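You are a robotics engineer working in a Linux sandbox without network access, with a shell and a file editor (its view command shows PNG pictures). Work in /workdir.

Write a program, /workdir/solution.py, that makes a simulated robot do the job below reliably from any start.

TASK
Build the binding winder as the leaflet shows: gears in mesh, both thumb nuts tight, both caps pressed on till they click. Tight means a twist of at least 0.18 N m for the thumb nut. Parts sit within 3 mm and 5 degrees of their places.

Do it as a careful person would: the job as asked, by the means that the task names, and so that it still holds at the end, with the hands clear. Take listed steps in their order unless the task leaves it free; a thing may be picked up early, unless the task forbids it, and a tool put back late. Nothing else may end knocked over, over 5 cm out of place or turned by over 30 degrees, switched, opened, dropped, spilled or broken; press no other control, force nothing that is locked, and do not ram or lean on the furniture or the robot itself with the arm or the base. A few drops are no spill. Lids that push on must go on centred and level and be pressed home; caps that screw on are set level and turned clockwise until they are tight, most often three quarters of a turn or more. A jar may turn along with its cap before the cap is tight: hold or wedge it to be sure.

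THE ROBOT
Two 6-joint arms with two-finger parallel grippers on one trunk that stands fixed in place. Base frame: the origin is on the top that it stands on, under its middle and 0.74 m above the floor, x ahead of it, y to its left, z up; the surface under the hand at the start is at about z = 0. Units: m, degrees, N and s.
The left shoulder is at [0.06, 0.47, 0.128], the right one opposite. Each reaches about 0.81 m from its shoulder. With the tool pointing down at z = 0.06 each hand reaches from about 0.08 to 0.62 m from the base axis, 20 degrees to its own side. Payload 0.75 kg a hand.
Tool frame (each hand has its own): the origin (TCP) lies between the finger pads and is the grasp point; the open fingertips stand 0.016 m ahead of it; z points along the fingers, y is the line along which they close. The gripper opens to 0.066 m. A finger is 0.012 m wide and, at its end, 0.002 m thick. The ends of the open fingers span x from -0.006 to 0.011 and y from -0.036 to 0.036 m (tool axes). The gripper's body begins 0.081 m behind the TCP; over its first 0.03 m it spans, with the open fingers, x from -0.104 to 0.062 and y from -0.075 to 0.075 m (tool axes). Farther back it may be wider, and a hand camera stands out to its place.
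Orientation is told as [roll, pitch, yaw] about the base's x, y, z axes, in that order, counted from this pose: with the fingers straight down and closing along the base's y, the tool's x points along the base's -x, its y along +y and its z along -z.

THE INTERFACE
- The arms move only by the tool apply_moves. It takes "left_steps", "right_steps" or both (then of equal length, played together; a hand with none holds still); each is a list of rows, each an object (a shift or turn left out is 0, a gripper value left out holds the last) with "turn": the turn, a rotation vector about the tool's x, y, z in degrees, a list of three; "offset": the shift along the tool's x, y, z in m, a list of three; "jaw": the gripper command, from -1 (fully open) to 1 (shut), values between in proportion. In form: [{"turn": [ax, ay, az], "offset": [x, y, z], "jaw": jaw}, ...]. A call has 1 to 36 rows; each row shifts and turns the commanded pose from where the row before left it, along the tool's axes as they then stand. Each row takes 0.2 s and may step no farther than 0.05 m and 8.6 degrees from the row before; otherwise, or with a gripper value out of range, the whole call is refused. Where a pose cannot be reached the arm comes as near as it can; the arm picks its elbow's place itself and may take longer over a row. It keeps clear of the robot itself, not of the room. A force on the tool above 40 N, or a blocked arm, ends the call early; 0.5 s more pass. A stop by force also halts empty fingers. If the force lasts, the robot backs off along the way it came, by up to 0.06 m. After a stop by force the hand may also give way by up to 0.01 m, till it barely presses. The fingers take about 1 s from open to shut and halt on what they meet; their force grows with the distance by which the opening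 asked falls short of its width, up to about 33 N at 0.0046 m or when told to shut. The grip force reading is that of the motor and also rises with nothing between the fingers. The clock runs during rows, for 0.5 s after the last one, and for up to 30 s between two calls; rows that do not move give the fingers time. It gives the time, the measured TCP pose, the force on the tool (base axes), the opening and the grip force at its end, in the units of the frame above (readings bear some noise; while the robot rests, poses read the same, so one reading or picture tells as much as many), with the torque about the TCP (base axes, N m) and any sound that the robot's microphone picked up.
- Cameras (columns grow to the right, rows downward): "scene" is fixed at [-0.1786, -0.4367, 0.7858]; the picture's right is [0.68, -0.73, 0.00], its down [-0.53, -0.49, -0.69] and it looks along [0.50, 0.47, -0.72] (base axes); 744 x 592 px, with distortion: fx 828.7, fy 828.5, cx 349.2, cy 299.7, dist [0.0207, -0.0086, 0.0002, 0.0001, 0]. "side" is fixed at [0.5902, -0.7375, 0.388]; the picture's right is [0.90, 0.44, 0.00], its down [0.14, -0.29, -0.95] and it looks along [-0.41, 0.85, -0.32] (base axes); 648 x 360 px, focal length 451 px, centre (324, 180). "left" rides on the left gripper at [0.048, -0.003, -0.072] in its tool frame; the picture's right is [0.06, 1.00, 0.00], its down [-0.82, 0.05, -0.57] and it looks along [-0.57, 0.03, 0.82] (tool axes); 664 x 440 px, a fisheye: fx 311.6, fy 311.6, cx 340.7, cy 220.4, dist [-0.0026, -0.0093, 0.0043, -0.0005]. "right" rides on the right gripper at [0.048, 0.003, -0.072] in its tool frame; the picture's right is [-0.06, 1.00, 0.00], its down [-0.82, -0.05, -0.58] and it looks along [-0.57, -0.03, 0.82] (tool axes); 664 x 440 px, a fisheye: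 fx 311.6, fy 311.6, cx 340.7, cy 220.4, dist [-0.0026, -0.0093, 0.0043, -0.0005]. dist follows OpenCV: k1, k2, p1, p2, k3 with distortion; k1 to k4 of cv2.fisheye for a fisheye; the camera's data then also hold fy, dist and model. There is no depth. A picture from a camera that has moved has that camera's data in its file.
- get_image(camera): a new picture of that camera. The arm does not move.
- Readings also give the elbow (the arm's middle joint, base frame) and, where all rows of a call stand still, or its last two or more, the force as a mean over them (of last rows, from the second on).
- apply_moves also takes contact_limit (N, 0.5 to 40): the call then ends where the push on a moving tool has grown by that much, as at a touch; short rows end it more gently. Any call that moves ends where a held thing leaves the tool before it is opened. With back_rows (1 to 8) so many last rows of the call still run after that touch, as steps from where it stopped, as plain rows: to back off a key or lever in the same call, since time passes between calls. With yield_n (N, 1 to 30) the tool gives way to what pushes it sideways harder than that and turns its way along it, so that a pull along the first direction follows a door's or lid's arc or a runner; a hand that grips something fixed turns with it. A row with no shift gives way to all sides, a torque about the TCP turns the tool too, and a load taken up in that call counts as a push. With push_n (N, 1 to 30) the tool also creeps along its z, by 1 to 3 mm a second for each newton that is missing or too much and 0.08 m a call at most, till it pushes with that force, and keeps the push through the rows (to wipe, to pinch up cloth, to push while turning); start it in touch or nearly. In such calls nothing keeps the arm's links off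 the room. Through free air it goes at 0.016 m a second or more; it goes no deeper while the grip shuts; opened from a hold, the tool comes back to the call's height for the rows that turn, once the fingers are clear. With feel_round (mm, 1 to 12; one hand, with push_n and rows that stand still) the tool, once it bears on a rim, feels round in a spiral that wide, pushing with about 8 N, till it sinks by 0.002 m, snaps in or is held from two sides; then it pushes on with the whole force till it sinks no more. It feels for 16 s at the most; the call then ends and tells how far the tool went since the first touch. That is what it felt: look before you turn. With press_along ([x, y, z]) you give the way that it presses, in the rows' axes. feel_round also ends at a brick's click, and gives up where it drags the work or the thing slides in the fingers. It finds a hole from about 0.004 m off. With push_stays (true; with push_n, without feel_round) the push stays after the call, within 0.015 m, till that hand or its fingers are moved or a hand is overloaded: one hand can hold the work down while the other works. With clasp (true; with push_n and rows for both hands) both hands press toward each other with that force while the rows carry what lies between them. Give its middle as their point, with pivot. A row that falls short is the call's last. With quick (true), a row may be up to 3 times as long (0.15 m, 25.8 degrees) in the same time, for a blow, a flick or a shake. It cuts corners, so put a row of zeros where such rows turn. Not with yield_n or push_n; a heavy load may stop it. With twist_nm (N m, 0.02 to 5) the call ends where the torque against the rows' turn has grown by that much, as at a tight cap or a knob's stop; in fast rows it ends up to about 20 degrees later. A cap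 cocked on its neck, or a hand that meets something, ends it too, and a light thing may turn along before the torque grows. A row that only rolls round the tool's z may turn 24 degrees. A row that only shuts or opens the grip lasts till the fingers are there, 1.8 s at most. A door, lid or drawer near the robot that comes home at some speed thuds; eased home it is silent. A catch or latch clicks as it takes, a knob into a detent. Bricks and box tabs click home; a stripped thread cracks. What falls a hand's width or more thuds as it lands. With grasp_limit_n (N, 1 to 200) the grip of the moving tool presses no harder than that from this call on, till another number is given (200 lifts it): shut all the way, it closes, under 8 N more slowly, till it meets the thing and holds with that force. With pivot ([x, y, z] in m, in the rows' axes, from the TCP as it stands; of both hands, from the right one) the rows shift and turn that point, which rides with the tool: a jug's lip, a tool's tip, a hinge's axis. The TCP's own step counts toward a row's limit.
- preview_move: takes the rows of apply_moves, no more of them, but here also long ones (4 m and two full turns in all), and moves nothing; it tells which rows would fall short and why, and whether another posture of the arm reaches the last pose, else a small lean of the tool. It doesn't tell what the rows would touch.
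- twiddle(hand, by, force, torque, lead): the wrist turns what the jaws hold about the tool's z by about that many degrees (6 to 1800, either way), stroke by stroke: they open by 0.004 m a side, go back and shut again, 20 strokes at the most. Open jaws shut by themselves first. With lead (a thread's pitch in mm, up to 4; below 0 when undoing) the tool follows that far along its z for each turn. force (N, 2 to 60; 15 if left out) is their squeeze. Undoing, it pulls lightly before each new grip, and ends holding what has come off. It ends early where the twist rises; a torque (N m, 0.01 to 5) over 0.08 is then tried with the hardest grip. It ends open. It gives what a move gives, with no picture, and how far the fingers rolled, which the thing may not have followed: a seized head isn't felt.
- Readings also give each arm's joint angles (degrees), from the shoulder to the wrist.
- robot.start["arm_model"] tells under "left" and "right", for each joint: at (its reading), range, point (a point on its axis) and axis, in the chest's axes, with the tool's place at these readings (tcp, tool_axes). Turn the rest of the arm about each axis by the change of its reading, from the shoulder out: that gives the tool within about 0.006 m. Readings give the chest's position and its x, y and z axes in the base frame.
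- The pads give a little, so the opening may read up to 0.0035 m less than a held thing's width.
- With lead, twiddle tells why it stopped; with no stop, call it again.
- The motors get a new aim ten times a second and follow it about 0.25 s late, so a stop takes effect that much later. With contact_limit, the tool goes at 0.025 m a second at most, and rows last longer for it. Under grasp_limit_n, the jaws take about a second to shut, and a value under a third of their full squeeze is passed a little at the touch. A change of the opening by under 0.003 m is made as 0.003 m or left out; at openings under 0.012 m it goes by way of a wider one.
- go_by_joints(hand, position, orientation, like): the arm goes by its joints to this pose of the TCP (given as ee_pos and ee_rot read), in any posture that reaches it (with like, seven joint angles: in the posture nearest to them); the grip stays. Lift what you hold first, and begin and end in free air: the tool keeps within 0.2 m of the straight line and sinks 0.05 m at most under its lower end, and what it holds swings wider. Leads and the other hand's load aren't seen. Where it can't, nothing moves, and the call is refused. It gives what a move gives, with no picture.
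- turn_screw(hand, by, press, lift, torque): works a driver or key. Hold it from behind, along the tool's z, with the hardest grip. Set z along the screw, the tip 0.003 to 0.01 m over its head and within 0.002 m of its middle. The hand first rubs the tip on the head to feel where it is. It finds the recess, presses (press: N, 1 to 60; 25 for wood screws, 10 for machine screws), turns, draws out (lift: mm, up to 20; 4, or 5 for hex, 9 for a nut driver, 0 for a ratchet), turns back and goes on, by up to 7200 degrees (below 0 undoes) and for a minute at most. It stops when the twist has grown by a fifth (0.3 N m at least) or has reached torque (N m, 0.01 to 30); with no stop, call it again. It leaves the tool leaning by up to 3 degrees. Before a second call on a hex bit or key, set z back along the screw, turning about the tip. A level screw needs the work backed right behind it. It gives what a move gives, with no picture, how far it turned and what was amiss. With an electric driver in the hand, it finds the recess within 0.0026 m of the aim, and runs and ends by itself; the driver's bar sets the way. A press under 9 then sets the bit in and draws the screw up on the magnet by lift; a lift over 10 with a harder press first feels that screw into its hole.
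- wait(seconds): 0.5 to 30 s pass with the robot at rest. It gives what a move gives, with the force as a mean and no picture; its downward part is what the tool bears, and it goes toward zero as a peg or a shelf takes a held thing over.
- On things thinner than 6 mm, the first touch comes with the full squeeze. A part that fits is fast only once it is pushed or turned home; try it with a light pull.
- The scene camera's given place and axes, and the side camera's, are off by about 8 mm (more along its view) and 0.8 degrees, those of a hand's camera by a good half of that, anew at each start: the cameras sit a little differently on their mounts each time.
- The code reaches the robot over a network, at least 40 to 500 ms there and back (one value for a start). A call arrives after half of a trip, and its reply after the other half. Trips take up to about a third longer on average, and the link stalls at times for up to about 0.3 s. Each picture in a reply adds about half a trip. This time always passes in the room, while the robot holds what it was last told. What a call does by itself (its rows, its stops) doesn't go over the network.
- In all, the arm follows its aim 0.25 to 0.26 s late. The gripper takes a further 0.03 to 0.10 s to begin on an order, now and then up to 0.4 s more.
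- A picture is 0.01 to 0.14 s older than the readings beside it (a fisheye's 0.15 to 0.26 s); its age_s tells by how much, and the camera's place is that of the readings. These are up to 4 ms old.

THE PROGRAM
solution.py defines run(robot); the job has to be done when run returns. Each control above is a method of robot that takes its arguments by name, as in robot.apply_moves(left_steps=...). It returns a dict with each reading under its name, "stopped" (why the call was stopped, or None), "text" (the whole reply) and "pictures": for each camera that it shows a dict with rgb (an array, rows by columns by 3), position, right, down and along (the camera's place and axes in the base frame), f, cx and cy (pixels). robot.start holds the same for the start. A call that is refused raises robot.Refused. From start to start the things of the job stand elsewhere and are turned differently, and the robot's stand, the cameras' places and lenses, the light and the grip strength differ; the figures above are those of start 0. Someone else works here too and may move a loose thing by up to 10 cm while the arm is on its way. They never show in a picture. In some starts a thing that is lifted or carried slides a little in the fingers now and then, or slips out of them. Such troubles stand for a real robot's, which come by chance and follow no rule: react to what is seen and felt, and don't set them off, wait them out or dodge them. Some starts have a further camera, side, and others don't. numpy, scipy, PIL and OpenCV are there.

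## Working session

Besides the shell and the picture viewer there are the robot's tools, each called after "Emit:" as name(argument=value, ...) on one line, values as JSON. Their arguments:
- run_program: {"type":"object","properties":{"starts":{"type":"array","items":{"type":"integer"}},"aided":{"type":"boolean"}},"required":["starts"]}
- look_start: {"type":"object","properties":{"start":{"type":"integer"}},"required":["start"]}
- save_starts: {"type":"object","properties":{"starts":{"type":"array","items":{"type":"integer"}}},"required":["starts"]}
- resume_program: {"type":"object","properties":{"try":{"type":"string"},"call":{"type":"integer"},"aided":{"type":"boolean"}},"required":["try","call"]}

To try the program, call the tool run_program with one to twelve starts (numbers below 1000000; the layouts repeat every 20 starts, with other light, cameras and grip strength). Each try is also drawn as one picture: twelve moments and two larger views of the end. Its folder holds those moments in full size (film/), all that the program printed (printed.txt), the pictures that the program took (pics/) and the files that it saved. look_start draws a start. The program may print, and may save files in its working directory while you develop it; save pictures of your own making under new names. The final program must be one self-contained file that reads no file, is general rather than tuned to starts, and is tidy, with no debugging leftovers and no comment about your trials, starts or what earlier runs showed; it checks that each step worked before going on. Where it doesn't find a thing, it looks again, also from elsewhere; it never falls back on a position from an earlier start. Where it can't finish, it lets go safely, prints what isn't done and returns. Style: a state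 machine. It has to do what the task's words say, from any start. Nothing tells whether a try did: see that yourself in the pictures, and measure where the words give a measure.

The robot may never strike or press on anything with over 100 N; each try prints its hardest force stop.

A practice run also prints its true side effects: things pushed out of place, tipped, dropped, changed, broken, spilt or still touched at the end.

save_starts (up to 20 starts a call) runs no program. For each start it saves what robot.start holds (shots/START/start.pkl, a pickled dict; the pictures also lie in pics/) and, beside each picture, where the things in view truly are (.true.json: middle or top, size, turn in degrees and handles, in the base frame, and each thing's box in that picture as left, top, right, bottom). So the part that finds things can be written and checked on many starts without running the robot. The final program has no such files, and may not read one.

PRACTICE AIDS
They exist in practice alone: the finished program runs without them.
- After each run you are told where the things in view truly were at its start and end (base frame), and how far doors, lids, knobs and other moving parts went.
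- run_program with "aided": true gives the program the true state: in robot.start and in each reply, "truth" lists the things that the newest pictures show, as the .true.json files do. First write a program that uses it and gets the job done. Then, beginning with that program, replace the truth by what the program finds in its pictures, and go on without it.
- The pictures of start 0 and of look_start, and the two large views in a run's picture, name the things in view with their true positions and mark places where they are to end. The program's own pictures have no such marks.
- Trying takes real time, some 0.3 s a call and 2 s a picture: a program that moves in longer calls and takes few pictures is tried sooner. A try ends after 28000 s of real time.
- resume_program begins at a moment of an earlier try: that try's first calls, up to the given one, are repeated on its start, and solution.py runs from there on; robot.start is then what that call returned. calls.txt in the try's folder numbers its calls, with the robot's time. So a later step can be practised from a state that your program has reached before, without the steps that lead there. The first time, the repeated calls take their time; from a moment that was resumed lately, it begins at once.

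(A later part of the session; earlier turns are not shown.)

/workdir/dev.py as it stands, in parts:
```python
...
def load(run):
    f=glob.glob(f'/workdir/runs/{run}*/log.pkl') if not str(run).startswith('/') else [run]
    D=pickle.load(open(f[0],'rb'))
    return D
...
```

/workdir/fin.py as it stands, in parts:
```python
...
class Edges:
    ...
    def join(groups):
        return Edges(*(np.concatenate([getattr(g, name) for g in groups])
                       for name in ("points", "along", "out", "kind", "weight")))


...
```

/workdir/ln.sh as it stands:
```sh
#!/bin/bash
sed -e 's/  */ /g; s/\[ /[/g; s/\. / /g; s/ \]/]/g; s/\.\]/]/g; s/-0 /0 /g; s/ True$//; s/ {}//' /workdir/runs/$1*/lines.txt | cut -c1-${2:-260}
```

Emit:
run_program(starts=[72,73,74,75,76,77,78,79,80,81,86,90])

```text
start 72: the program ran to its end; ended at 1014 s after 551 calls; force stops 0; side effects: none; picture: runs/027_start72/film.png
truly, at the start (base frame, m): large gear middle [0.179, 0.109, 0.036], turned -99.0 degrees; small gear middle [0.163, 0.213, 0.036], turned -73.0 degrees; middle gear middle [0.204, 0.332, 0.023], turned -79.0 degrees; bridge plate middle [0.445, 0.05, 0.028], turned -90.0 degrees; crank middle [0.385, -0.221, 0.032], turned -16.0 degrees; binding reel middle [0.313, 0.334, 0.024], turned -62.0 degrees; thumb nut middle [0.33, 0.229, 0.02], turned -157.0 degrees; thumb nut middle [0.495, -0.156, 0.02], turned -135.0 degrees; crank cap middle [0.388, -0.054, 0.019], turned -49.0 degrees; reel cap middle [0.425, 0.255, 0.019], turned -90.0 degrees; winder base middle [0.305, 0.05, 0.041], turned -90.0 degrees; grey project board middle [0.35, 0.05, 0.012], turned -90.0 degrees; winder leaflet middle [0.625, 0.05, 0.133], turned -90.0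 degrees; turned star flag middle [0.395, -0.394, 0.001], its own corners [[0.422, -0.432, 0.001], [0.42, -0.356, 0.001], [0.322, -0.394, 0.0], [0.322, -0.394, 0.0]], 100% lying open; turned holly flag middle [0.267, -0.396, 0.001], its own corners [[0.291, -0.435, 0.001], [0.294, -0.36, 0.001], [0.193, -0.393, 0.0], [0.193, -0.393, 0.0]], 100% lying open
truly, at the end (base frame, m): large gear middle [0.306, -0.002, 0.056], turned 0.0 degrees; small gear middle [0.305, 0.1, 0.061], turned -89.0 degrees; middle gear middle [0.305, 0.058, 0.041], turned -89.0 degrees; bridge plate middle [0.306, 0.05, 0.056], turned -90.0 degrees; crank middle [0.306, -0.023, 0.081], turned -90.0 degrees; binding reel middle [0.305, 0.1, 0.073], turned -88.0 degrees; thumb nut middle [0.306, 0.175, 0.068], turned -172.0 degrees; thumb nut middle [0.305, -0.075, 0.068], turned -148.0 degrees; crank cap middle [0.306, -0.002, 0.082], turned -27.0 degrees; reel cap middle [0.305, 0.1, 0.092], turned -120.0 degrees; turned star flag middle [0.395, -0.394, 0.001], its own corners [[0.422, -0.432, 0.001], [0.42, -0.356, 0.001], [0.322, -0.394, 0.0], [0.322, -0.394, 0.0]], 100% lying open; turned holly flag middle [0.267, -0.396, 0.001], its own corners [[0.291, -0.435, 0.001], [0.294, -0.36, 0.001], [0.193, -0.393, 0.0], [0.193, -0.393, 0.0]], 100% lying open; turned deer flag middle [0.394, -0.505, 0.001], its own corners [[0.42, -0.543, 0.001], [0.42, -0.467, 0.001], [0.32, -0.505, 0.001], [0.32, -0.505, 0.001]], 100% lying open; turned forest flag middle [0.259, -0.521, 0.001], its own corners [[0.272, -0.565, 0.001], [0.295, -0.493, 0.001], [0.189, -0.5, 0.0], [0.189, -0.5, 0.0]], 100% lying open; grey project board middle [0.35, 0.05, 0.012], turned -90.0 degrees; winder base middle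 [0.305, 0.05, 0.041], turned -90.0 degrees
pick: the crank cap is not where it was
The winder is built.
calls {'apply_moves': (440, 1964), 'get_image': (107, 248), 'wait': (4, 4)} cpu 50

start 73: the program ran to its end; ended at 1096 s after 573 calls; force stops 0; side effects: none; picture: runs/027_start73/film.png
truly, at the start (base frame, m): large gear middle [0.222, -0.249, 0.038], turned -92.0 degrees; small gear middle [0.222, 0.005, 0.043], turned 166.0 degrees; middle gear middle [0.196, 0.315, 0.023], turned -153.0 degrees; bridge plate middle [0.445, 0.05, 0.028], turned -90.0 degrees; crank middle [0.384, -0.172, 0.032], turned -77.0 degrees; binding reel middle [0.396, 0.374, 0.024], turned -73.0 degrees; thumb nut middle [0.477, 0.268, 0.02], turned 120.0 degrees; thumb nut middle [0.497, -0.103, 0.02], turned -35.0 degrees; crank cap middle [0.382, -0.076, 0.019], turned -54.0 degrees; reel cap middle [0.425, 0.255, 0.019], turned -90.0 degrees; winder base middle [0.305, 0.05, 0.041], turned -90.0 degrees; grey project board middle [0.35, 0.05, 0.012], turned -90.0 degrees; winder leaflet middle [0.629, 0.028, 0.133], turned -89.0 degrees; turned holly flag middle [0.267, -0.396, 0.001], its own corners [[0.291, -0.435, 0.001], [0.294, -0.36, 0.001], [0.194, -0.393, 0.0], [0.194, -0.393, 0.0]], 100% lying open; turned star flag middle [0.395, -0.394, 0.001], its own corners [[0.422, -0.432, 0.001], [0.421, -0.356, 0.001], [0.322, -0.394, 0.0], [0.322, -0.394, 0.0]], 100% lying open
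truly, at the end (base frame, m): large gear middle [0.306, -0.002, 0.056], turned -88.0 degrees; small gear middle [0.305, 0.101, 0.061], turned -177.0 degrees; middle gear middle [0.306, 0.059, 0.041], turned -160.0 degrees; bridge plate middle [0.306, 0.051, 0.056], turned -90.0 degrees; crank middle [0.306, -0.023, 0.081], turned -88.0 degrees; binding reel middle [0.306, 0.101, 0.073], turned -87.0 degrees; thumb nut middle [0.305, 0.175, 0.068], turned 74.0 degrees; thumb nut middle [0.306, -0.075, 0.068], turned -54.0 degrees; crank cap middle [0.306, -0.002, 0.082], turned -5.0 degrees; reel cap middle [0.305, 0.101, 0.092], turned -120.0 degrees; turned star flag middle [0.395, -0.394, 0.001], its own corners [[0.422, -0.432, 0.001], [0.421, -0.356, 0.001], [0.322, -0.394, 0.0], [0.322, -0.394, 0.0]], 100% lying open; turned holly flag middle [0.267, -0.396, 0.001], its own corners [[0.291, -0.435, 0.001], [0.294, -0.36, 0.001], [0.194, -0.393, 0.0], [0.194, -0.393, 0.0]], 100% lying open; turned deer flag middle [0.394, -0.505, 0.001], its own corners [[0.42, -0.543, 0.001], [0.42, -0.467, 0.001], [0.32, -0.505, 0.001], [0.32, -0.505, 0.001]], 100% lying open; turned forest flag middle [0.259, -0.521, 0.001], its own corners [[0.272, -0.564, 0.001], [0.296, -0.493, 0.001], [0.189, -0.499, 0.0], [0.189, -0.499, 0.0]], 100% lying open; grey project board middle [0.35, 0.05, 0.012], turned -90.0 degrees; winder base middle [0.305, 0.05, 0.041], turned -90.0 degrees
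The winder is built.
calls {'apply_moves': (463, 1937), 'get_image': (108, 266), 'wait': (2, 2)} cpu 51

start 74: the program ran to its end; ended at 1260 s after 642 calls; force stops 0; side effects: none; picture: runs/027_start74/film.png
truly, at the start (base frame, m): large gear middle [0.241, -0.258, 0.038], turned 1.0 degrees; small gear middle [0.199, 0.13, 0.043], turned -116.0 degrees; middle gear middle [0.154, 0.046, 0.011], turned 137.0 degrees; bridge plate middle [0.445, 0.05, 0.028], turned -90.0 degrees; crank middle [0.412, -0.297, 0.032], turned 55.0 degrees; binding reel middle [0.457, 0.358, 0.024], turned -106.0 degrees; thumb nut middle [0.377, 0.136, 0.02], turned 100.0 degrees; thumb nut middle [0.363, -0.129, 0.02], turned -104.0 degrees; crank cap middle [0.474, -0.131, 0.019], turned -52.0 degrees; reel cap middle [0.461, 0.25, 0.019], turned 171.0 degrees; winder base middle [0.305, 0.05, 0.041], turned -90.0 degrees; grey project board middle [0.35, 0.05, 0.012], turned -90.0 degrees; turned star flag middle [0.395, -0.394, 0.001], its own corners [[0.422, -0.432, 0.001], [0.421, -0.356, 0.001], [0.322, -0.394, 0.0], [0.322, -0.394, 0.0]], 100% lying open; turned holly flag middle [0.267, -0.396, 0.001], its own corners [[0.291, -0.435, 0.001], [0.294, -0.36, 0.001], [0.194, -0.393, 0.0], [0.194, -0.393, 0.0]], 100% lying open; winder leaflet middle [0.625, 0.05, 0.133], turned -90.0 degrees; turned deer flag middle [0.394, -0.505, 0.001], its own corners [[0.42, -0.543, 0.001], [0.42, -0.467, 0.001], [0.32, -0.505, 0.001], [0.32, -0.505, 0.001]], 100% lying open
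truly, at the end (base frame, m): large gear middle [0.305, -0.002, 0.056], turned -4.0 degrees; small gear middle [0.305, 0.101, 0.061], turned -99.0 degrees; middle gear middle [0.305, 0.059, 0.041], turned 120.0 degrees; bridge plate middle [0.304, 0.051, 0.056], turned -90.0 degrees; crank middle [0.305, -0.022, 0.081], turned -91.0 degrees; binding reel middle [0.305, 0.102, 0.073], turned 171.0 degrees; thumb nut middle [0.305, 0.175, 0.068], turned 22.0 degrees; thumb nut middle [0.305, -0.075, 0.068], turned -125.0 degrees; crank cap middle [0.305, -0.002, 0.082], turned -37.0 degrees; reel cap middle [0.305, 0.101, 0.092], turned 143.0 degrees; turned star flag middle [0.395, -0.394, 0.001], its own corners [[0.422, -0.432, 0.001], [0.421, -0.356, 0.001], [0.322, -0.394, 0.0], [0.322, -0.394, 0.0]], 100% lying open; turned holly flag middle [0.267, -0.396, 0.001], its own corners [[0.291, -0.435, 0.001], [0.294, -0.36, 0.001], [0.194, -0.393, 0.0], [0.194, -0.393, 0.0]], 100% lying open; turned deer flag middle [0.394, -0.505, 0.001], its own corners [[0.42, -0.543, 0.001], [0.42, -0.467, 0.001], [0.32, -0.505, 0.001], [0.32, -0.505, 0.001]], 100% lying open; turned forest flag middle [0.259, -0.521, 0.001], its own corners [[0.272, -0.564, 0.001], [0.296, -0.493, 0.001], [0.189, -0.499, 0.0], [0.189, -0.499, 0.0]], 100% lying open; grey project board middle [0.35, 0.05, 0.012], turned -90.0 degrees; winder base middle [0.305, 0.05, 0.041], turned -90.0 degrees
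mount: the middle gear does not slip onto its place
The winder is built.
calls {'apply_moves': (519, 2259), 'get_image': (119, 297), 'wait': (4, 11)} cpu 56

start 75: the program ran to its end; ended at 1130 s after 614 calls; force stops 0; side effects: none; picture: runs/027_start75/film.png
truly, at the start (base frame, m): large gear middle [0.216, -0.221, 0.038], turned -106.0 degrees; small gear middle [0.167, 0.038, 0.031], turned 10.0 degrees; middle gear middle [0.253, 0.325, 0.023], turned -166.0 degrees; bridge plate middle [0.445, 0.05, 0.028], turned -90.0 degrees; crank middle [0.401, -0.316, 0.032], turned 93.0 degrees; binding reel middle [0.445, 0.379, 0.024], turned 100.0 degrees; thumb nut middle [0.497, -0.023, 0.02], turned -107.0 degrees; thumb nut middle [0.385, -0.003, 0.02], turned 30.0 degrees; crank cap middle [0.355, -0.119, 0.019], turned -89.0 degrees; reel cap middle [0.386, 0.266, 0.019], turned 19.0 degrees; winder base middle [0.305, 0.05, 0.041], turned -90.0 degrees; grey project board middle [0.35, 0.05, 0.012], turned -90.0 degrees; winder leaflet middle [0.625, 0.05, 0.133], turned -90.0 degrees; turned holly flag middle [0.267, -0.396, 0.001], its own corners [[0.291, -0.435, 0.001], [0.294, -0.36, 0.001], [0.194, -0.393, 0.0], [0.194, -0.393, 0.0]], 100% lying open; turned star flag middle [0.395, -0.394, 0.001], its own corners [[0.422, -0.432, 0.001], [0.421, -0.356, 0.001], [0.322, -0.394, 0.0], [0.322, -0.394, 0.0]], 100% lying open; turned deer flag middle [0.394, -0.505, 0.001], its own corners [[0.42, -0.543, 0.001], [0.42, -0.467, 0.001], [0.32, -0.505, 0.001], [0.32, -0.505, 0.001]], 100% lying open
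truly, at the end (base frame, m): large gear middle [0.305, -0.002, 0.056], turned -89.0 degrees; small gear middle [0.304, 0.101, 0.061], turned 3.0 degrees; middle gear middle [0.304, 0.058, 0.041], turned 179.0 degrees; bridge plate middle [0.304, 0.05, 0.056], turned -90.0 degrees; crank middle [0.304, -0.023, 0.081], turned -89.0 degrees; binding reel middle [0.305, 0.101, 0.073], turned 93.0 degrees; thumb nut middle [0.304, -0.075, 0.068], turned -125.0 degrees; thumb nut middle [0.304, 0.175, 0.068], turned -15.0 degrees; crank cap middle [0.305, -0.002, 0.082], turned -129.0 degrees; reel cap middle [0.304, 0.101, 0.092], turned -11.0 degrees; turned star flag middle [0.395, -0.394, 0.001], its own corners [[0.422, -0.432, 0.001], [0.421, -0.356, 0.001], [0.322, -0.394, 0.0], [0.322, -0.394, 0.0]], 100% lying open; turned holly flag middle [0.267, -0.396, 0.001], its own corners [[0.291, -0.435, 0.001], [0.294, -0.36, 0.001], [0.194, -0.393, 0.0], [0.194, -0.393, 0.0]], 100% lying open; turned deer flag middle [0.394, -0.505, 0.001], its own corners [[0.42, -0.543, 0.001], [0.42, -0.467, 0.001], [0.32, -0.505, 0.001], [0.32, -0.505, 0.001]], 100% lying open; turned forest flag middle [0.259, -0.521, 0.001], its own corners [[0.272, -0.564, 0.001], [0.296, -0.493, 0.001], [0.189, -0.499, 0.0], [0.189, -0.499, 0.0]], 100% lying open; winder base middle [0.304, 0.05, 0.041], turned -90.0 degrees; grey project board middle [0.35, 0.05, 0.012], turned -90.0 degrees
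mount: the left hand was stopped: stopped in row 12 (left hand): the held thing left the tool; the commanded pose is now the measured one
mount: the left hand was stopped: stopped in row 1 (left hand): the held thing left the tool; the commanded pose is now the measured one
The winder is built.
calls {'apply_moves': (491, 1863), 'get_image': (117, 276), 'wait': (6, 6)} cpu 69

start 76: the program ran to its end; ended at 1159 s after 641 calls; force stops 0; side effects: none; picture: runs/027_start76/film.png
truly, at the start (base frame, m): large gear middle [0.204, -0.062, 0.038], turned -87.0 degrees; small gear middle [0.207, 0.272, 0.043], turned -18.0 degrees; middle gear middle [0.253, 0.37, 0.023], turned -166.0 degrees; bridge plate middle [0.445, 0.05, 0.028], turned -90.0 degrees; crank middle [0.47, -0.297, 0.032], turned -117.0 degrees; binding reel middle [0.5, 0.328, 0.024], turned -121.0 degrees; thumb nut middle [0.377, 0.029, 0.02], turned -176.0 degrees; thumb nut middle [0.391, -0.042, 0.02], turned -44.0 degrees; crank cap middle [0.482, -0.164, 0.019], turned -16.0 degrees; reel cap middle [0.34, 0.234, 0.019], turned -149.0 degrees; winder base middle [0.305, 0.05, 0.041], turned -90.0 degrees; grey project board middle [0.35, 0.05, 0.012], turned -90.0 degrees; turned holly flag middle [0.267, -0.396, 0.001], its own corners [[0.291, -0.435, 0.001], [0.294, -0.36, 0.001], [0.194, -0.393, 0.0], [0.194, -0.393, 0.0]], 100% lying open; turned star flag middle [0.395, -0.394, 0.001], its own corners [[0.422, -0.432, 0.001], [0.421, -0.356, 0.001], [0.322, -0.394, 0.0], [0.322, -0.394, 0.0]], 100% lying open; winder leaflet middle [0.623, 0.026, 0.133], turned -90.0 degrees; turned deer flag middle [0.394, -0.505, 0.001], its own corners [[0.42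, -0.543, 0.001], [0.42, -0.467, 0.001], [0.32, -0.505, 0.001], [0.32, -0.505, 0.001]], 100% lying open
truly, at the end (base frame, m): large gear middle [0.305, -0.002, 0.056], turned -92.0 degrees; small gear middle [0.305, 0.101, 0.061], turned -35.0 degrees; middle gear middle [0.305, 0.059, 0.041], turned 160.0 degrees; bridge plate middle [0.306, 0.049, 0.056], turned -90.0 degrees; crank middle [0.305, -0.023, 0.081], turned -90.0 degrees; binding reel middle [0.304, 0.101, 0.073], turned -125.0 degrees; thumb nut middle [0.304, 0.175, 0.068], turned 141.0 degrees; thumb nut middle [0.305, -0.075, 0.068], turned -76.0 degrees; crank cap middle [0.305, -0.002, 0.082], turned 13.0 degrees; reel cap middle [0.305, 0.101, 0.092], turned -178.0 degrees; turned star flag middle [0.395, -0.394, 0.001], its own corners [[0.422, -0.432, 0.001], [0.421, -0.356, 0.001], [0.322, -0.394, 0.0], [0.322, -0.394, 0.0]], 100% lying open; turned holly flag middle [0.267, -0.396, 0.001], its own corners [[0.291, -0.435, 0.001], [0.294, -0.36, 0.001], [0.194, -0.393, 0.0], [0.194, -0.393, 0.0]], 100% lying open; turned deer flag middle [0.394, -0.505, 0.001], its own corners [[0.42, -0.543, 0.001], [0.42, -0.467, 0.001], [0.32, -0.505, 0.001], [0.32, -0.505, 0.001]], 100% lying open; turned forest flag middle [0.259, -0.521, 0.001], its own corners [[0.272, -0.564, 0.001], [0.296, -0.493, 0.001], [0.189, -0.499, 0.0], [0.189, -0.499, 0.0]], 100% lying open; grey project board middle [0.35, 0.05, 0.012], turned -90.0 degrees; winder base middle [0.305, 0.05, 0.041], turned -90.0 degrees
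The winder is built.
calls {'apply_moves': (529, 2259), 'get_image': (110, 256), 'wait': (2, 3)} cpu 51

start 77: the program ran to its end; ended at 1095 s after 621 calls; force stops 0; side effects: none; picture: runs/027_start77/film.png
truly, at the start (base frame, m): large gear middle [0.175, -0.125, 0.035], turned 33.0 degrees; small gear middle [0.21, 0.237, 0.043], turned 162.0 degrees; middle gear middle [0.226, 0.361, 0.023], turned -13.0 degrees; bridge plate middle [0.445, 0.05, 0.028], turned -90.0 degrees; crank middle [0.346, -0.21, 0.032], turned 7.0 degrees; binding reel middle [0.36, 0.389, 0.024], turned -1.0 degrees; thumb nut middle [0.35, 0.255, 0.02], turned -90.0 degrees; thumb nut middle [0.4, -0.161, 0.02], turned -81.0 degrees; crank cap middle [0.473, -0.119, 0.019], turned -17.0 degrees; reel cap middle [0.434, 0.236, 0.019], turned 36.0 degrees; winder base middle [0.305, 0.05, 0.041], turned -90.0 degrees; grey project board middle [0.35, 0.05, 0.012], turned -90.0 degrees; winder leaflet middle [0.625, 0.05, 0.133], turned -90.0 degrees; turned star flag middle [0.395, -0.394, 0.001], its own corners [[0.422, -0.432, 0.001], [0.42, -0.356, 0.001], [0.322, -0.394, 0.0], [0.322, -0.394, 0.0]], 100% lying open; turned holly flag middle [0.267, -0.396, 0.001], its own corners [[0.291, -0.435, 0.001], [0.294, -0.36, 0.001], [0.193, -0.393, 0.0], [0.193, -0.393, 0.0]], 100% lying open
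truly, at the end (base frame, m): large gear middle [0.305, -0.002, 0.056], turned -5.0 degrees; small gear middle [0.305, 0.102, 0.061], turned 145.0 degrees; middle gear middle [0.305, 0.059, 0.041], turned -15.0 degrees; bridge plate middle [0.304, 0.051, 0.056], turned -90.0 degrees; crank middle [0.304, -0.022, 0.081], turned -92.0 degrees; binding reel middle [0.304, 0.102, 0.073], turned -34.0 degrees; thumb nut middle [0.305, 0.175, 0.068], turned -122.0 degrees; thumb nut middle [0.305, -0.075, 0.068], turned -100.0 degrees; crank cap middle [0.305, -0.002, 0.082], turned -2.0 degrees; reel cap middle [0.305, 0.102, 0.092], turned 6.0 degrees; turned star flag middle [0.395, -0.394, 0.001], its own corners [[0.422, -0.432, 0.001], [0.42, -0.356, 0.001], [0.322, -0.394, 0.0], [0.322, -0.394, 0.0]], 100% lying open; turned holly flag middle [0.267, -0.396, 0.001], its own corners [[0.291, -0.435, 0.001], [0.294, -0.36, 0.001], [0.193, -0.393, 0.0], [0.193, -0.393, 0.0]], 100% lying open; turned deer flag middle [0.394, -0.505, 0.001], its own corners [[0.42, -0.543, 0.001], [0.42, -0.467, 0.001], [0.32, -0.505, 0.001], [0.32, -0.505, 0.001]], 100% lying open; turned forest flag middle [0.259, -0.521, 0.001], its own corners [[0.272, -0.565, 0.001], [0.295, -0.493, 0.001], [0.189, -0.5, 0.0], [0.189, -0.5, 0.0]], 100% lying open; winder base middle [0.305, 0.05, 0.041], turned -90.0 degrees; grey project board middle [0.35, 0.05, 0.012], turned -90.0 degrees
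mount: the middle gear has shifted in the left hand
mount: the middle gear has shifted in the left hand
The winder is built.
calls {'apply_moves': (499, 1945), 'get_image': (116, 266), 'wait': (6, 9)} cpu 52

start 78: the program ran to its end; ended at 1008 s after 546 calls; force stops 0; side effects: none; picture: runs/027_start78/film.png
truly, at the start (base frame, m): large gear middle [0.15, 0.013, 0.026], turned -170.0 degrees; small gear middle [0.205, 0.225, 0.043], turned 41.0 degrees; middle gear middle [0.199, 0.356, 0.023], turned -23.0 degrees; bridge plate middle [0.445, 0.05, 0.028], turned -90.0 degrees; crank middle [0.312, -0.303, 0.032], turned -29.0 degrees; binding reel middle [0.424, 0.338, 0.024], turned -20.0 degrees; thumb nut middle [0.32, 0.26, 0.02], turned 149.0 degrees; thumb nut middle [0.358, -0.156, 0.02], turned -90.0 degrees; crank cap middle [0.471, -0.15, 0.019], turned 130.0 degrees; reel cap middle [0.381, 0.034, 0.019], turned 99.0 degrees; winder base middle [0.305, 0.05, 0.041], turned -90.0 degrees; grey project board middle [0.35, 0.05, 0.012], turned -90.0 degrees; winder leaflet middle [0.63, 0.012, 0.133], turned -89.0 degrees; turned holly flag middle [0.267, -0.396, 0.001], its own corners [[0.291, -0.435, 0.001], [0.294, -0.36, 0.001], [0.193, -0.393, 0.0], [0.193, -0.393, 0.0]], 100% lying open; turned star flag middle [0.395, -0.394, 0.001], its own corners [[0.422, -0.432, 0.001], [0.42, -0.356, 0.001], [0.322, -0.394, 0.0], [0.322, -0.394, 0.0]], 100% lying open
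truly, at the end (base frame, m): large gear middle [0.306, -0.002, 0.056], turned -87.0 degrees; small gear middle [0.306, 0.101, 0.061], turned 35.0 degrees; middle gear middle [0.306, 0.058, 0.041], turned -50.0 degrees; bridge plate middle [0.305, 0.05, 0.056], turned -90.0 degrees; crank middle [0.306, -0.023, 0.081], turned -90.0 degrees; binding reel middle [0.306, 0.1, 0.073], turned -55.0 degrees; thumb nut middle [0.306, 0.175, 0.068], turned 131.0 degrees; thumb nut middle [0.305, -0.075, 0.068], turned -108.0 degrees; crank cap middle [0.306, -0.002, 0.082], turned 163.0 degrees; reel cap middle [0.306, 0.101, 0.092], turned 75.0 degrees; turned star flag middle [0.395, -0.394, 0.001], its own corners [[0.422, -0.432, 0.001], [0.42, -0.356, 0.001], [0.322, -0.394, 0.0], [0.322, -0.394, 0.0]], 100% lying open; turned holly flag middle [0.267, -0.396, 0.001], its own corners [[0.291, -0.435, 0.001], [0.294, -0.36, 0.001], [0.193, -0.393, 0.0], [0.193, -0.393, 0.0]], 100% lying open; turned deer flag middle [0.394, -0.505, 0.001], its own corners [[0.42, -0.543, 0.001], [0.42, -0.467, 0.001], [0.32, -0.505, 0.001], [0.32, -0.505, 0.001]], 100% lying open; turned forest flag middle [0.259, -0.521, 0.001], its own corners [[0.272, -0.565, 0.001], [0.295, -0.493, 0.001], [0.189, -0.5, 0.0], [0.189, -0.5, 0.0]], 100% lying open; winder base middle [0.305, 0.05, 0.041], turned -90.0 degrees; grey project board middle [0.35, 0.05, 0.012], turned -90.0 degrees
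pick: the small gear is not where it was
The winder is built.
calls {'apply_moves': (437, 1802), 'get_image': (105, 240), 'wait': (4, 5)} cpu 51

start 79: the program ran to its end; ended at 1042 s after 566 calls; force stops 0; side effects: none; picture: runs/027_start79/film.png
truly, at the start (base frame, m): large gear middle [0.281, -0.24, 0.038], turned 150.0 degrees; small gear middle [0.309, 0.379, 0.043], turned 97.0 degrees; middle gear middle [0.156, 0.286, 0.011], turned 89.0 degrees; bridge plate middle [0.445, 0.05, 0.028], turned -90.0 degrees; crank middle [0.42, -0.279, 0.032], turned -127.0 degrees; binding reel middle [0.463, 0.369, 0.024], turned -167.0 degrees; thumb nut middle [0.443, 0.229, 0.02], turned -71.0 degrees; thumb nut middle [0.382, 0.028, 0.02], turned -149.0 degrees; crank cap middle [0.394, -0.077, 0.019], turned -75.0 degrees; reel cap middle [0.389, 0.19, 0.019], turned -23.0 degrees; winder base middle [0.305, 0.05, 0.041], turned -90.0 degrees; grey project board middle [0.35, 0.05, 0.012], turned -90.0 degrees; winder leaflet middle [0.625, 0.05, 0.133], turned -90.0 degrees; turned holly flag middle [0.267, -0.396, 0.001], its own corners [[0.291, -0.435, 0.001], [0.294, -0.36, 0.001], [0.193, -0.393, 0.0], [0.193, -0.393, 0.0]], 100% lying open; turned star flag middle [0.395, -0.394, 0.001], its own corners [[0.422, -0.432, 0.001], [0.42, -0.356, 0.001], [0.322, -0.394, 0.0], [0.322, -0.394, 0.0]], 100% lying open
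truly, at the end (base frame, m): large gear middle [0.306, -0.002, 0.056], turned 180.0 degrees; small gear middle [0.306, 0.1, 0.061], turned 61.0 degrees; middle gear middle [0.306, 0.058, 0.041], turned 89.0 degrees; bridge plate middle [0.306, 0.049, 0.056], turned -90.0 degrees; crank middle [0.305, -0.023, 0.081], turned -91.0 degrees; binding reel middle [0.306, 0.101, 0.073], turned 151.0 degrees; thumb nut middle [0.306, 0.175, 0.068], turned -116.0 degrees; thumb nut middle [0.305, -0.075, 0.068], turned 134.0 degrees; crank cap middle [0.306, -0.002, 0.082], turned -75.0 degrees; reel cap middle [0.306, 0.1, 0.092], turned -46.0 degrees; turned star flag middle [0.395, -0.394, 0.001], its own corners [[0.422, -0.432, 0.001], [0.42, -0.356, 0.001], [0.322, -0.394, 0.0], [0.322, -0.394, 0.0]], 100% lying open; turned holly flag middle [0.267, -0.396, 0.001], its own corners [[0.291, -0.435, 0.001], [0.294, -0.36, 0.001], [0.193, -0.393, 0.0], [0.193, -0.393, 0.0]], 100% lying open; turned deer flag middle [0.394, -0.505, 0.001], its own corners [[0.42, -0.543, 0.001], [0.42, -0.467, 0.001], [0.32, -0.505, 0.001], [0.32, -0.505, 0.001]], 100% lying open; turned forest flag middle [0.259, -0.521, 0.001], its own corners [[0.272, -0.565, 0.001], [0.295, -0.493, 0.001], [0.189, -0.5, 0.0], [0.189, -0.5, 0.0]], 100% lying open; winder base middle [0.305, 0.05, 0.041], turned -90.0 degrees; grey project board middle [0.35, 0.05, 0.012], turned -90.0 degrees
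The winder is built.
calls {'apply_moves': (458, 2067), 'get_image': (106, 272), 'wait': (2, 3)} cpu 51

start 80: the program ran to its end; ended at 994 s after 510 calls; force stops 0; side effects: none; picture: runs/027_start80/film.png
truly, at the start (base frame, m): large gear middle [0.214, -0.177, 0.038], turned 16.0 degrees; small gear middle [0.15, -0.028, 0.031], turned -98.0 degrees; middle gear middle [0.181, 0.042, 0.02], turned 102.0 degrees; bridge plate middle [0.445, 0.05, 0.028], turned -90.0 degrees; crank middle [0.36, -0.305, 0.032], turned -117.0 degrees; binding reel middle [0.367, 0.302, 0.024], turned -153.0 degrees; thumb nut middle [0.499, 0.248, 0.02], turned 1.0 degrees; thumb nut middle [0.358, -0.137, 0.02], turned 152.0 degrees; crank cap middle [0.461, -0.119, 0.019], turned 110.0 degrees; reel cap middle [0.371, 0.231, 0.019], turned -102.0 degrees; winder base middle [0.305, 0.05, 0.041], turned -90.0 degrees; grey project board middle [0.35, 0.05, 0.012], turned -90.0 degrees; winder leaflet middle [0.629, 0.033, 0.133], turned -91.0 degrees; turned holly flag middle [0.267, -0.396, 0.001], its own corners [[0.291, -0.435, 0.001], [0.294, -0.36, 0.001], [0.193, -0.393, 0.0], [0.193, -0.393, 0.0]], 100% lying open; turned star flag middle [0.395, -0.394, 0.001], its own corners [[0.422, -0.432, 0.001], [0.42, -0.356, 0.001], [0.322, -0.394, 0.0], [0.322, -0.394, 0.0]], 100% lying open; turned deer flag middle [0.394, -0.505, 0.001], its own corners [[0.42, -0.543, 0.001], [0.42, -0.467, 0.001], [0.32, -0.505, 0.001], [0.32, -0.505, 0.001]], 100% lying open
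truly, at the end (base frame, m): large gear middle [0.306, -0.002, 0.056], turned 0.0 degrees; small gear middle [0.305, 0.101, 0.061], turned -118.0 degrees; middle gear middle [0.305, 0.058, 0.041], turned -158.0 degrees; bridge plate middle [0.306, 0.049, 0.056], turned -90.0 degrees; crank middle [0.306, -0.023, 0.081], turned -89.0 degrees; binding reel middle [0.306, 0.101, 0.073], turned 152.0 degrees; thumb nut middle [0.305, 0.175, 0.068], turned -32.0 degrees; thumb nut middle [0.305, -0.075, 0.068], turned 133.0 degrees; crank cap middle [0.306, -0.002, 0.082], turned 126.0 degrees; reel cap middle [0.305, 0.101, 0.092], turned -132.0 degrees; turned star flag middle [0.395, -0.394, 0.001], its own corners [[0.422, -0.432, 0.001], [0.42, -0.356, 0.001], [0.322, -0.394, 0.0], [0.322, -0.394, 0.0]], 100% lying open; turned holly flag middle [0.267, -0.396, 0.001], its own corners [[0.291, -0.435, 0.001], [0.294, -0.36, 0.001], [0.193, -0.393, 0.0], [0.193, -0.393, 0.0]], 100% lying open; turned deer flag middle [0.394, -0.505, 0.001], its own corners [[0.42, -0.543, 0.001], [0.42, -0.467, 0.001], [0.32, -0.505, 0.001], [0.32, -0.505, 0.001]], 100% lying open; turned forest flag middle [0.259, -0.521, 0.001], its own corners [[0.272, -0.565, 0.001], [0.295, -0.493, 0.001], [0.189, -0.5, 0.0], [0.189, -0.5, 0.0]], 100% lying open; winder base middle [0.305, 0.05, 0.041], turned -90.0 degrees; grey project board middle [0.35, 0.05, 0.012], turned -90.0 degrees
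The winder is built.
calls {'apply_moves': (406, 1806), 'get_image': (102, 266), 'wait': (2, 3)} cpu 54

start 81: the program ran to its end; ended at 1106 s after 519 calls; force stops 0; side effects: none; picture: runs/027_start81/film.png
truly, at the start (base frame, m): large gear middle [0.265, -0.195, 0.038], turned -168.0 degrees; small gear middle [0.23, 0.463, 0.043], turned -40.0 degrees; middle gear middle [0.21, 0.29, 0.023], turned 154.0 degrees; bridge plate middle [0.445, 0.1, 0.028], turned -90.0 degrees; crank middle [0.37, -0.262, 0.032], turned 158.0 degrees; binding reel middle [0.417, 0.385, 0.024], turned -105.0 degrees; thumb nut middle [0.456, 0.272, 0.02], turned -88.0 degrees; thumb nut middle [0.438, -0.113, 0.02], turned 44.0 degrees; crank cap middle [0.495, -0.039, 0.019], turned -56.0 degrees; reel cap middle [0.392, 0.238, 0.019], turned 102.0 degrees; winder base middle [0.305, 0.1, 0.041], turned -90.0 degrees; grey project board middle [0.35, 0.1, 0.012], turned -90.0 degrees; winder leaflet middle [0.625, 0.1, 0.133], turned -90.0 degrees; turned star flag middle [0.395, -0.344, 0.001], its own corners [[0.422, -0.382, 0.001], [0.421, -0.306, 0.001], [0.322, -0.344, 0.0], [0.322, -0.344, 0.0]], 100% lying open; turned holly flag middle [0.267, -0.346, 0.001], its own corners [[0.291, -0.385, 0.001], [0.294, -0.31, 0.001], [0.193, -0.343, 0.0], [0.193, -0.343, 0.0]], 100% lying open; turned deer flag middle [0.394, -0.455, 0.001], its own corners [[0.42, -0.493, 0.001], [0.42, -0.417, 0.001], [0.32, -0.455, 0.001], [0.32, -0.455, 0.001]], 100% lying open
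truly, at the end (base frame, m): large gear middle [0.306, 0.048, 0.056], turned -180.0 degrees; small gear middle [0.305, 0.151, 0.061], turned -91.0 degrees; middle gear middle [0.305, 0.108, 0.041], turned 157.0 degrees; bridge plate middle [0.306, 0.1, 0.056], turned -90.0 degrees; crank middle [0.305, 0.027, 0.081], turned -90.0 degrees; binding reel middle [0.305, 0.151, 0.073], turned 179.0 degrees; thumb nut middle [0.305, 0.225, 0.068], turned -146.0 degrees; thumb nut middle [0.305, -0.025, 0.068], turned 48.0 degrees; crank cap middle [0.306, 0.048, 0.082], turned -41.0 degrees; reel cap middle [0.305, 0.151, 0.092], turned 87.0 degrees; turned star flag middle [0.395, -0.344, 0.001], its own corners [[0.422, -0.382, 0.001], [0.421, -0.306, 0.001], [0.322, -0.344, 0.0], [0.322, -0.344, 0.0]], 100% lying open; turned deer flag middle [0.394, -0.455, 0.001], its own corners [[0.42, -0.493, 0.001], [0.42, -0.417, 0.001], [0.32, -0.455, 0.001], [0.32, -0.455, 0.001]], 100% lying open; turned holly flag middle [0.267, -0.346, 0.001], its own corners [[0.291, -0.385, 0.001], [0.294, -0.31, 0.001], [0.193, -0.343, 0.0], [0.193, -0.343, 0.0]], 100% lying open; turned forest flag middle [0.259, -0.471, 0.001], its own corners [[0.272, -0.514, 0.001], [0.296, -0.443, 0.001], [0.189, -0.449, 0.0], [0.189, -0.449, 0.0]], 100% lying open; winder base middle [0.305, 0.1, 0.041], turned -90.0 degrees; grey project board middle [0.35, 0.1, 0.012], turned -90.0 degrees
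The winder is built.
calls {'apply_moves': (411, 2032), 'get_image': (106, 291), 'wait': (2, 3)} cpu 48

start 86: the program ran to its end; ended at 1453 s after 732 calls; force stops 0; side effects: none; picture: runs/027_start86/film.png
truly, at the start (base frame, m): large gear middle [0.158, -0.085, 0.033], turned 108.0 degrees; small gear middle [0.302, 0.386, 0.043], turned 117.0 degrees; middle gear middle [0.151, 0.142, 0.011], turned -105.0 degrees; bridge plate middle [0.445, 0.05, 0.028], turned -90.0 degrees; crank middle [0.412, -0.197, 0.032], turned -143.0 degrees; binding reel middle [0.406, 0.282, 0.024], turned 115.0 degrees; thumb nut middle [0.322, 0.226, 0.02], turned 0.0 degrees; thumb nut middle [0.39, -0.125, 0.02], turned -155.0 degrees; crank cap middle [0.384, -0.068, 0.019], turned 62.0 degrees; reel cap middle [0.39, 0.071, 0.019], turned -109.0 degrees; winder base middle [0.305, 0.05, 0.041], turned -90.0 degrees; grey project board middle [0.35, 0.05, 0.012], turned -90.0 degrees; turned star flag middle [0.395, -0.394, 0.001], its own corners [[0.422, -0.432, 0.001], [0.421, -0.356, 0.001], [0.322, -0.394, 0.0], [0.322, -0.394, 0.0]], 100% lying open; turned holly flag middle [0.267, -0.396, 0.001], its own corners [[0.291, -0.435, 0.001], [0.294, -0.36, 0.001], [0.194, -0.393, 0.0], [0.194, -0.393, 0.0]], 100% lying open; winder leaflet middle [0.627, 0.032, 0.133], turned -89.0 degrees; turned deer flag middle [0.394, -0.505, 0.001], its own corners [[0.42, -0.543, 0.001], [0.42, -0.467, 0.001], [0.32, -0.505, 0.001], [0.32, -0.505, 0.001]], 100% lying open
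truly, at the end (base frame, m): large gear middle [0.308, -0.001, 0.056], turned 92.0 degrees; small gear middle [0.306, 0.102, 0.061], turned 87.0 degrees; middle gear middle [0.307, 0.06, 0.041], turned -87.0 degrees; bridge plate middle [0.307, 0.05, 0.056], turned -89.0 degrees; crank middle [0.309, -0.022, 0.081], turned -88.0 degrees; binding reel middle [0.306, 0.103, 0.073], turned 87.0 degrees; thumb nut middle [0.304, 0.176, 0.068], turned -4.0 degrees; thumb nut middle [0.31, -0.074, 0.068], turned -175.0 degrees; crank cap middle [0.308, -0.001, 0.082], turned 93.0 degrees; reel cap middle [0.306, 0.102, 0.092], turned -107.0 degrees; turned star flag middle [0.395, -0.394, 0.001], its own corners [[0.422, -0.432, 0.001], [0.421, -0.356, 0.001], [0.322, -0.394, 0.0], [0.322, -0.394, 0.0]], 100% lying open; turned holly flag middle [0.267, -0.396, 0.001], its own corners [[0.291, -0.435, 0.001], [0.294, -0.36, 0.001], [0.194, -0.393, 0.0], [0.194, -0.393, 0.0]], 100% lying open; turned deer flag middle [0.394, -0.505, 0.001], its own corners [[0.42, -0.543, 0.001], [0.42, -0.467, 0.001], [0.32, -0.505, 0.001], [0.32, -0.505, 0.001]], 100% lying open; turned forest flag middle [0.259, -0.521, 0.001], its own corners [[0.272, -0.564, 0.001], [0.296, -0.493, 0.001], [0.189, -0.499, 0.0], [0.189, -0.499, 0.0]], 100% lying open; winder base middle [0.307, 0.051, 0.041], turned -89.0 degrees; grey project board middle [0.35, 0.05, 0.012], turned -90.0 degrees
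mount: the right hand was stopped: stopped in row 21 (right hand): the held thing left the tool; the commanded pose is now the measured one
The winder is built.
calls {'apply_moves': (593, 2839), 'get_image': (135, 321), 'wait': (4, 8)} cpu 62

start 90: the program ran to its end; ended at 983 s after 512 calls; force stops 0; side effects: none; picture: runs/027_start90/film.png
truly, at the start (base frame, m): large gear middle [0.158, 0.079, 0.033], turned -8.0 degrees; small gear middle [0.222, -0.045, 0.043], turned -165.0 degrees; middle gear middle [0.275, 0.299, 0.023], turned 73.0 degrees; bridge plate middle [0.445, 0.1, 0.028], turned -90.0 degrees; crank middle [0.404, -0.26, 0.032], turned -1.0 degrees; binding reel middle [0.432, 0.358, 0.024], turned 101.0 degrees; thumb nut middle [0.336, 0.324, 0.02], turned -17.0 degrees; thumb nut middle [0.381, -0.026, 0.02], turned 0.0 degrees; crank cap middle [0.499, -0.021, 0.019], turned 155.0 degrees; reel cap middle [0.455, 0.273, 0.019], turned -171.0 degrees; winder base middle [0.305, 0.1, 0.041], turned -90.0 degrees; grey project board middle [0.35, 0.1, 0.012], turned -90.0 degrees; winder leaflet middle [0.628, 0.111, 0.133], turned -89.0 degrees; turned star flag middle [0.395, -0.344, 0.001], its own corners [[0.422, -0.382, 0.001], [0.421, -0.306, 0.001], [0.322, -0.344, 0.0], [0.322, -0.344, 0.0]], 100% lying open; turned holly flag middle [0.267, -0.346, 0.001], its own corners [[0.291, -0.385, 0.001], [0.294, -0.31, 0.001], [0.193, -0.343, 0.0], [0.193, -0.343, 0.0]], 100% lying open
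truly, at the end (base frame, m): large gear middle [0.305, 0.049, 0.056], turned -90.0 degrees; small gear middle [0.305, 0.151, 0.061], turned -148.0 degrees; middle gear middle [0.304, 0.109, 0.041], turned 67.0 degrees; bridge plate middle [0.304, 0.101, 0.056], turned -90.0 degrees; crank middle [0.305, 0.028, 0.081], turned -89.0 degrees; binding reel middle [0.304, 0.152, 0.073], turned 32.0 degrees; thumb nut middle [0.304, 0.225, 0.068], turned -68.0 degrees; thumb nut middle [0.305, -0.025, 0.068], turned 2.0 degrees; crank cap middle [0.305, 0.049, 0.082], turned 171.0 degrees; reel cap middle [0.305, 0.151, 0.092], turned 159.0 degrees; turned star flag middle [0.395, -0.344, 0.001], its own corners [[0.422, -0.382, 0.001], [0.421, -0.306, 0.001], [0.322, -0.344, 0.0], [0.322, -0.344, 0.0]], 100% lying open; turned deer flag middle [0.394, -0.455, 0.001], its own corners [[0.42, -0.493, 0.001], [0.42, -0.417, 0.001], [0.32, -0.455, 0.001], [0.32, -0.455, 0.001]], 100% lying open; turned holly flag middle [0.267, -0.346, 0.001], its own corners [[0.291, -0.385, 0.001], [0.294, -0.31, 0.001], [0.193, -0.343, 0.0], [0.193, -0.343, 0.0]], 100% lying open; turned forest flag middle [0.259, -0.471, 0.001], its own corners [[0.272, -0.514, 0.001], [0.296, -0.443, 0.001], [0.189, -0.449, 0.0], [0.189, -0.449, 0.0]], 100% lying open; grey project board middle [0.35, 0.1, 0.012], turned -90.0 degrees; winder base middle [0.305, 0.1, 0.041], turned -90.0 degrees
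The winder is built.
calls {'apply_moves': (408, 1688), 'get_image': (102, 251), 'wait': (2, 3)} cpu 48
```

```bash
cd /workdir && cat > t.py <<'EOF'
import glob,re,numpy as np,pickle
for f in sorted(glob.glob('/workdir/runs/027*/lines.txt')):
    L=open(f).read().split('\n');out=[];tot=0;z=[]
    for i,l in enumerate(L):
        w=l.split()
        if len(w)>3 and w[1]=='stroke':
            tot+=abs(float(w[2]))
            if w[5]=='True': out.append('%d'%tot)
            else:
                for m in L[i+1:i+4]:
                    if 'settle' in m: z.append(float(re.findall(r'\[([^\]]*)\]',m)[0].split()[2]));break
        if len(w)>3 and w[1]=='slow': out.append('S%d'%float(w[2]) if w[5]=='True' else 's(%d)'%float(w[3]))
        if len(w)>3 and w[1]=='final': out[-1]+='(%d)'%float(w[3])
        if '== choose thumb nut' in l: out.append('|');tot=0
    D=pickle.load(open(f.replace('lines.txt','log.pkl'),'rb'))
    g=np.percentile([r['left_gripper_force'] for n,k,r in D['log'] if 'left_gripper_force' in r],95)
    sn=sum('snap' in l for l in L)
    print(f.split('/')[3][4:],'%dN'%g,'sink %.1f'%max(z),'snaps',sn,' '.join(out))
EOF
python3 t.py
```

```text
start72 26N sink 3.5 snaps 2 2195 S9(27) S24(28) | 2193 S28(25) s(21) S16(22) |
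start73 30N sink 2.4 snaps 2 2186 s(23) s(26) S9(23) | 2202 S6(29) S12(27) |
start74 31N sink 2.5 snaps 2 2183 S21(30) S0(33) | 2202 S4(21) S28(32) |
start75 33N sink 2.7 snaps 2 2184 S3(29) S1(42) | 2202 S17(37) S1(27) |
start76 24N sink 2.8 snaps 2 2210 s(14) S29(31) S7(30) | 2174 s(15) s(14) 2179 s(17) s(10) 2187 S9(23) S22(25) |
start77 32N sink 4.4 snaps 2 2179 s(26) S17(30) | 2174 S26(29) S2(35) |
start78 27N sink 3.0 snaps 2 2182 s(26) S18(34) | 2177 S20(29) S30(29) |
start79 24N sink 4.1 snaps 2 2197 S16(27) S28(32) | 2202 s(12) S27(27) s(18) S15(26) |
start80 33N sink 2.4 snaps 2 2168 S18(35) S-2(35) | 2186 s(23) S13(29) S12(29) |
start81 33N sink 3.5 snaps 2 2176 s(29) S4(26) | 2205 S10(39) S12(32) |
start86 21N sink 2.7 snaps 2 2191 s(12) s(9) 2194 s(16) S16(26) s(15) s(9) s(7) S31(23) | 2204 s(14) s(11) 2215 s(21) s(13) 2227 s(12) s(10) 2241 S11(17) s(11) s(17) s(19) |
start90 33N sink 2.2 snaps 2 2190 S7(36) S5(33) | 2186 S9(32) S3(32) |
```

```bash
cd /workdir && echo 77; ./ln.sh 027_start77 130 | awk '/pick middle gear/{f=1} /choose middle/{exit} f{print}' | grep -v settle | head -40; echo 74; ./ln.sh 027_start74 130 | awk '/pick middle gear/{f=1} /choose middle/{exit} f{print}' | grep -v "settle\|bear\|lower" | head -48
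```

```text
77
62 == pick middle gear 116.1
65 follow 0.98 1.0 175 [0 0 0 -0.1 -0.2 0.2]
67 follow 0.86 0.5 147 [0 0.1 0 -0.1 0 0.4]
68 grip 18.8
70 held 0.84 0.80 p0.7 [0.1 0.4 0] [0.1 -1.1 -0.2]
70 == mount middle gear 131.8
72 base 0.86 126 [0.1 0.2 -0.6]
72 held 0.48 0.43 0.42 p0.6 [-0.4 -0.5 -0.6] [0 0.2 -0.3]
72 TROUBLE the middle gear has shifted in the left hand 
72 == recover middle gear 139.2
75 == mount middle gear 142.7
77 held 0.48 0.45 0.44 p0.7 [-0.4 -0.7 -0.4] [0.1 0.1 -0.7]
77 TROUBLE the middle gear has shifted in the left hand 
77 == recover middle gear 145.4
80 == put_aside middle gear 148.9
82 held 0.49 0.45 0.31 p0.6 [0.3 -0.6 0] [0.1 -0.2 -0.6]
83 lower 26.7 0 [0.6 1.4 19.8] [0 -0.7 3.5]
84 lower 19.8 0 [0.7 0.8 12.5] [1.3 -0.2 2.8]
85 lower 12.5 0 [0.6 -0.3 5.3] [-0.5 -0.4 3]
86 lower 5.3 0 [1.1 -0.6 2.2] [1.7 -1.4 10.4]
87 lower 2.2 0 [1.1 -0.6 2.2] [0.1 -0.7 11.7]
88 lower 2.2 4 [1.1 -0.6 2.2] [0.9 -1.1 8.4]
91 == search middle gear 171.2
93 candidate standing [296.5 285.1 12] 0.0 0.89 0.85 0
93 best middle gear 0.85
95 candidate standing [296.5 285.1 12] 0.0 0.91 0.88 1
95 best middle gear 0.88
95 == resume middle gear 177.3
95 == prepare middle gear 177.3
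95 == plan middle gear 177.3
95 left True lean 0.0 at [296.5 285.1 12] 0.0 yaw -23.0 -41.5
95 == pick middle gear 177.3
97 follow 0.89 1.0 196 [0 0 0 0 0 0.1]
99 follow 0.87 0.7 159 [0 0 0 0 0 0.1]
104 grip 18.8
106 held 0.80 0.75 p0.6 [0.2 0.1 0.1] [-0.1 0.3 -0.3]
106 == mount middle gear 194.3
108 base 0.96 159 [0 -0.5 0.2]
108 held 0.93 0.88 p0.7 [-0.1 0 -0.1] [0 0 -0]
110 held 0.90 0.85 p0.6 [0 0 0] [0 0 -0]
74
53 == pick middle gear 117.1
56 follow 0.87 1.0 182 [0 0 0 0.4 0.2 0.2]
58 follow 0.87 1.0 153 [0 0 0 -0.2 0.1 -0.1]
60 grip 18.2
62 held 0.85 0.79 p1.0 [0 0.2 -0.1] [0.1 -0.5 -0]
62 == mount middle gear 139.8
64 base 0.62 146 [4.7 -3.7 -3.6]
64 held 0.86 0.80 p1.0 [0.1 -0.3 -0.1] [0 0 -0.2]
66 base 0.53 129 [0 0 -0.3]
66 held 0.86 0.79 p1.0 [0 0 -0] [0 0 0]
67 aimed [-0.2 0 0 0.5 -0.2 30.7]
70 gate 28.2 [-0.1 0.4 0 -0.4 -0.2 28.5] MISS
72 base 0.56 132 [0 0 -0]
72 held 0.83 0.78 p1.0 [0 0 -0.1] [0 0 -0]
78 aimed [0 0.1 -0.1 0.7 -0.1 32]
81 gate 28.2 [0.3 0.7 -0.1 -0.1 0.6 28.4] MISS
83 base 0.54 128 [0 0 0.2]
83 held 0.86 0.81 p1.0 [0.1 0 -0.1] [0 0 -0]
83 aimed [0 0 -0.4 0.7 -0.1 32.3]
85 gate 28.2 [0.4 0.7 -0.3 -0.8 0.4 28.3] MISS
87 base 0.56 124 [0 0 0.2]
87 held 0.85 0.80 p1.0 [0 0 -0] [0 0 -0]
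90 aimed [0.3 0 0.1 -0.2 0.5 30]
91 gate 28.2 [0.3 -0.1 0.1 0.6 0.7 28.4] MISS
93 base 0.60 124 [0 0 0]
93 held 0.83 0.78 p1.0 [0 0.1 -0.1] [0 0 0]
97 aimed [-0.5 0 0 0.4 -1.8 31.5]
100 gate 28.2 [-0.4 0.4 0 0 -1.8 28.1] MISS
102 base 0.56 135 [0 0 0.2]
102 held 0.85 0.81 p1.0 [0.1 0.1 -0.1] [0 0 0]
104 aimed [0.1 -0.2 0 0.7 0.4 32.2]
105 gate 28.2 [0.2 -0.1 0 1.4 0 28.5] MISS
107 base 0.56 126 [0 0 0.1]
107 held 0.86 0.81 p1.0 [0 0.1 -0.1] [0 0 0]
110 aimed [0.1 0.3 -0.1 -0.2 -0.2 32.7]
112 gate 28.2 [0.3 0.6 0 0 -0.4 28.3] MISS
114 base 0.59 123 [0 0 0.1]
114 held 0.85 0.80 p1.0 [0 -0.1 -0.1] [0 0 -0]
115 aimed [-0.2 -0.4 -0.3 1.8 -0.6 31.9]
118 gate 28.2 [0 -0.1 -0.3 1.4 -0.1 28.5] MISS
120 base 0.62 128 [0 0 0.1]
120 held 0.86 0.81 p1.0 [0 0.1 -0.1] [0 0 -0]
128 aimed [0.7 0.2 -0.1 0.5 1.6 32.7]
131 gate 28.2 [1 0.8 -0.1 0.1 1.8 28.5] MISS
133 base 0.60 125 [0 0 0.1]
133 held 0.87 0.82 p1.0 [0 0 -0.1] [0 0 -0]
136 aimed [-0.3 0.3 -0.1 -0.1 -2.1 32.5]
137 gate 28.2 [-0.2 0.5 -0.1 0.5 -2.2 28.6] MISS
```

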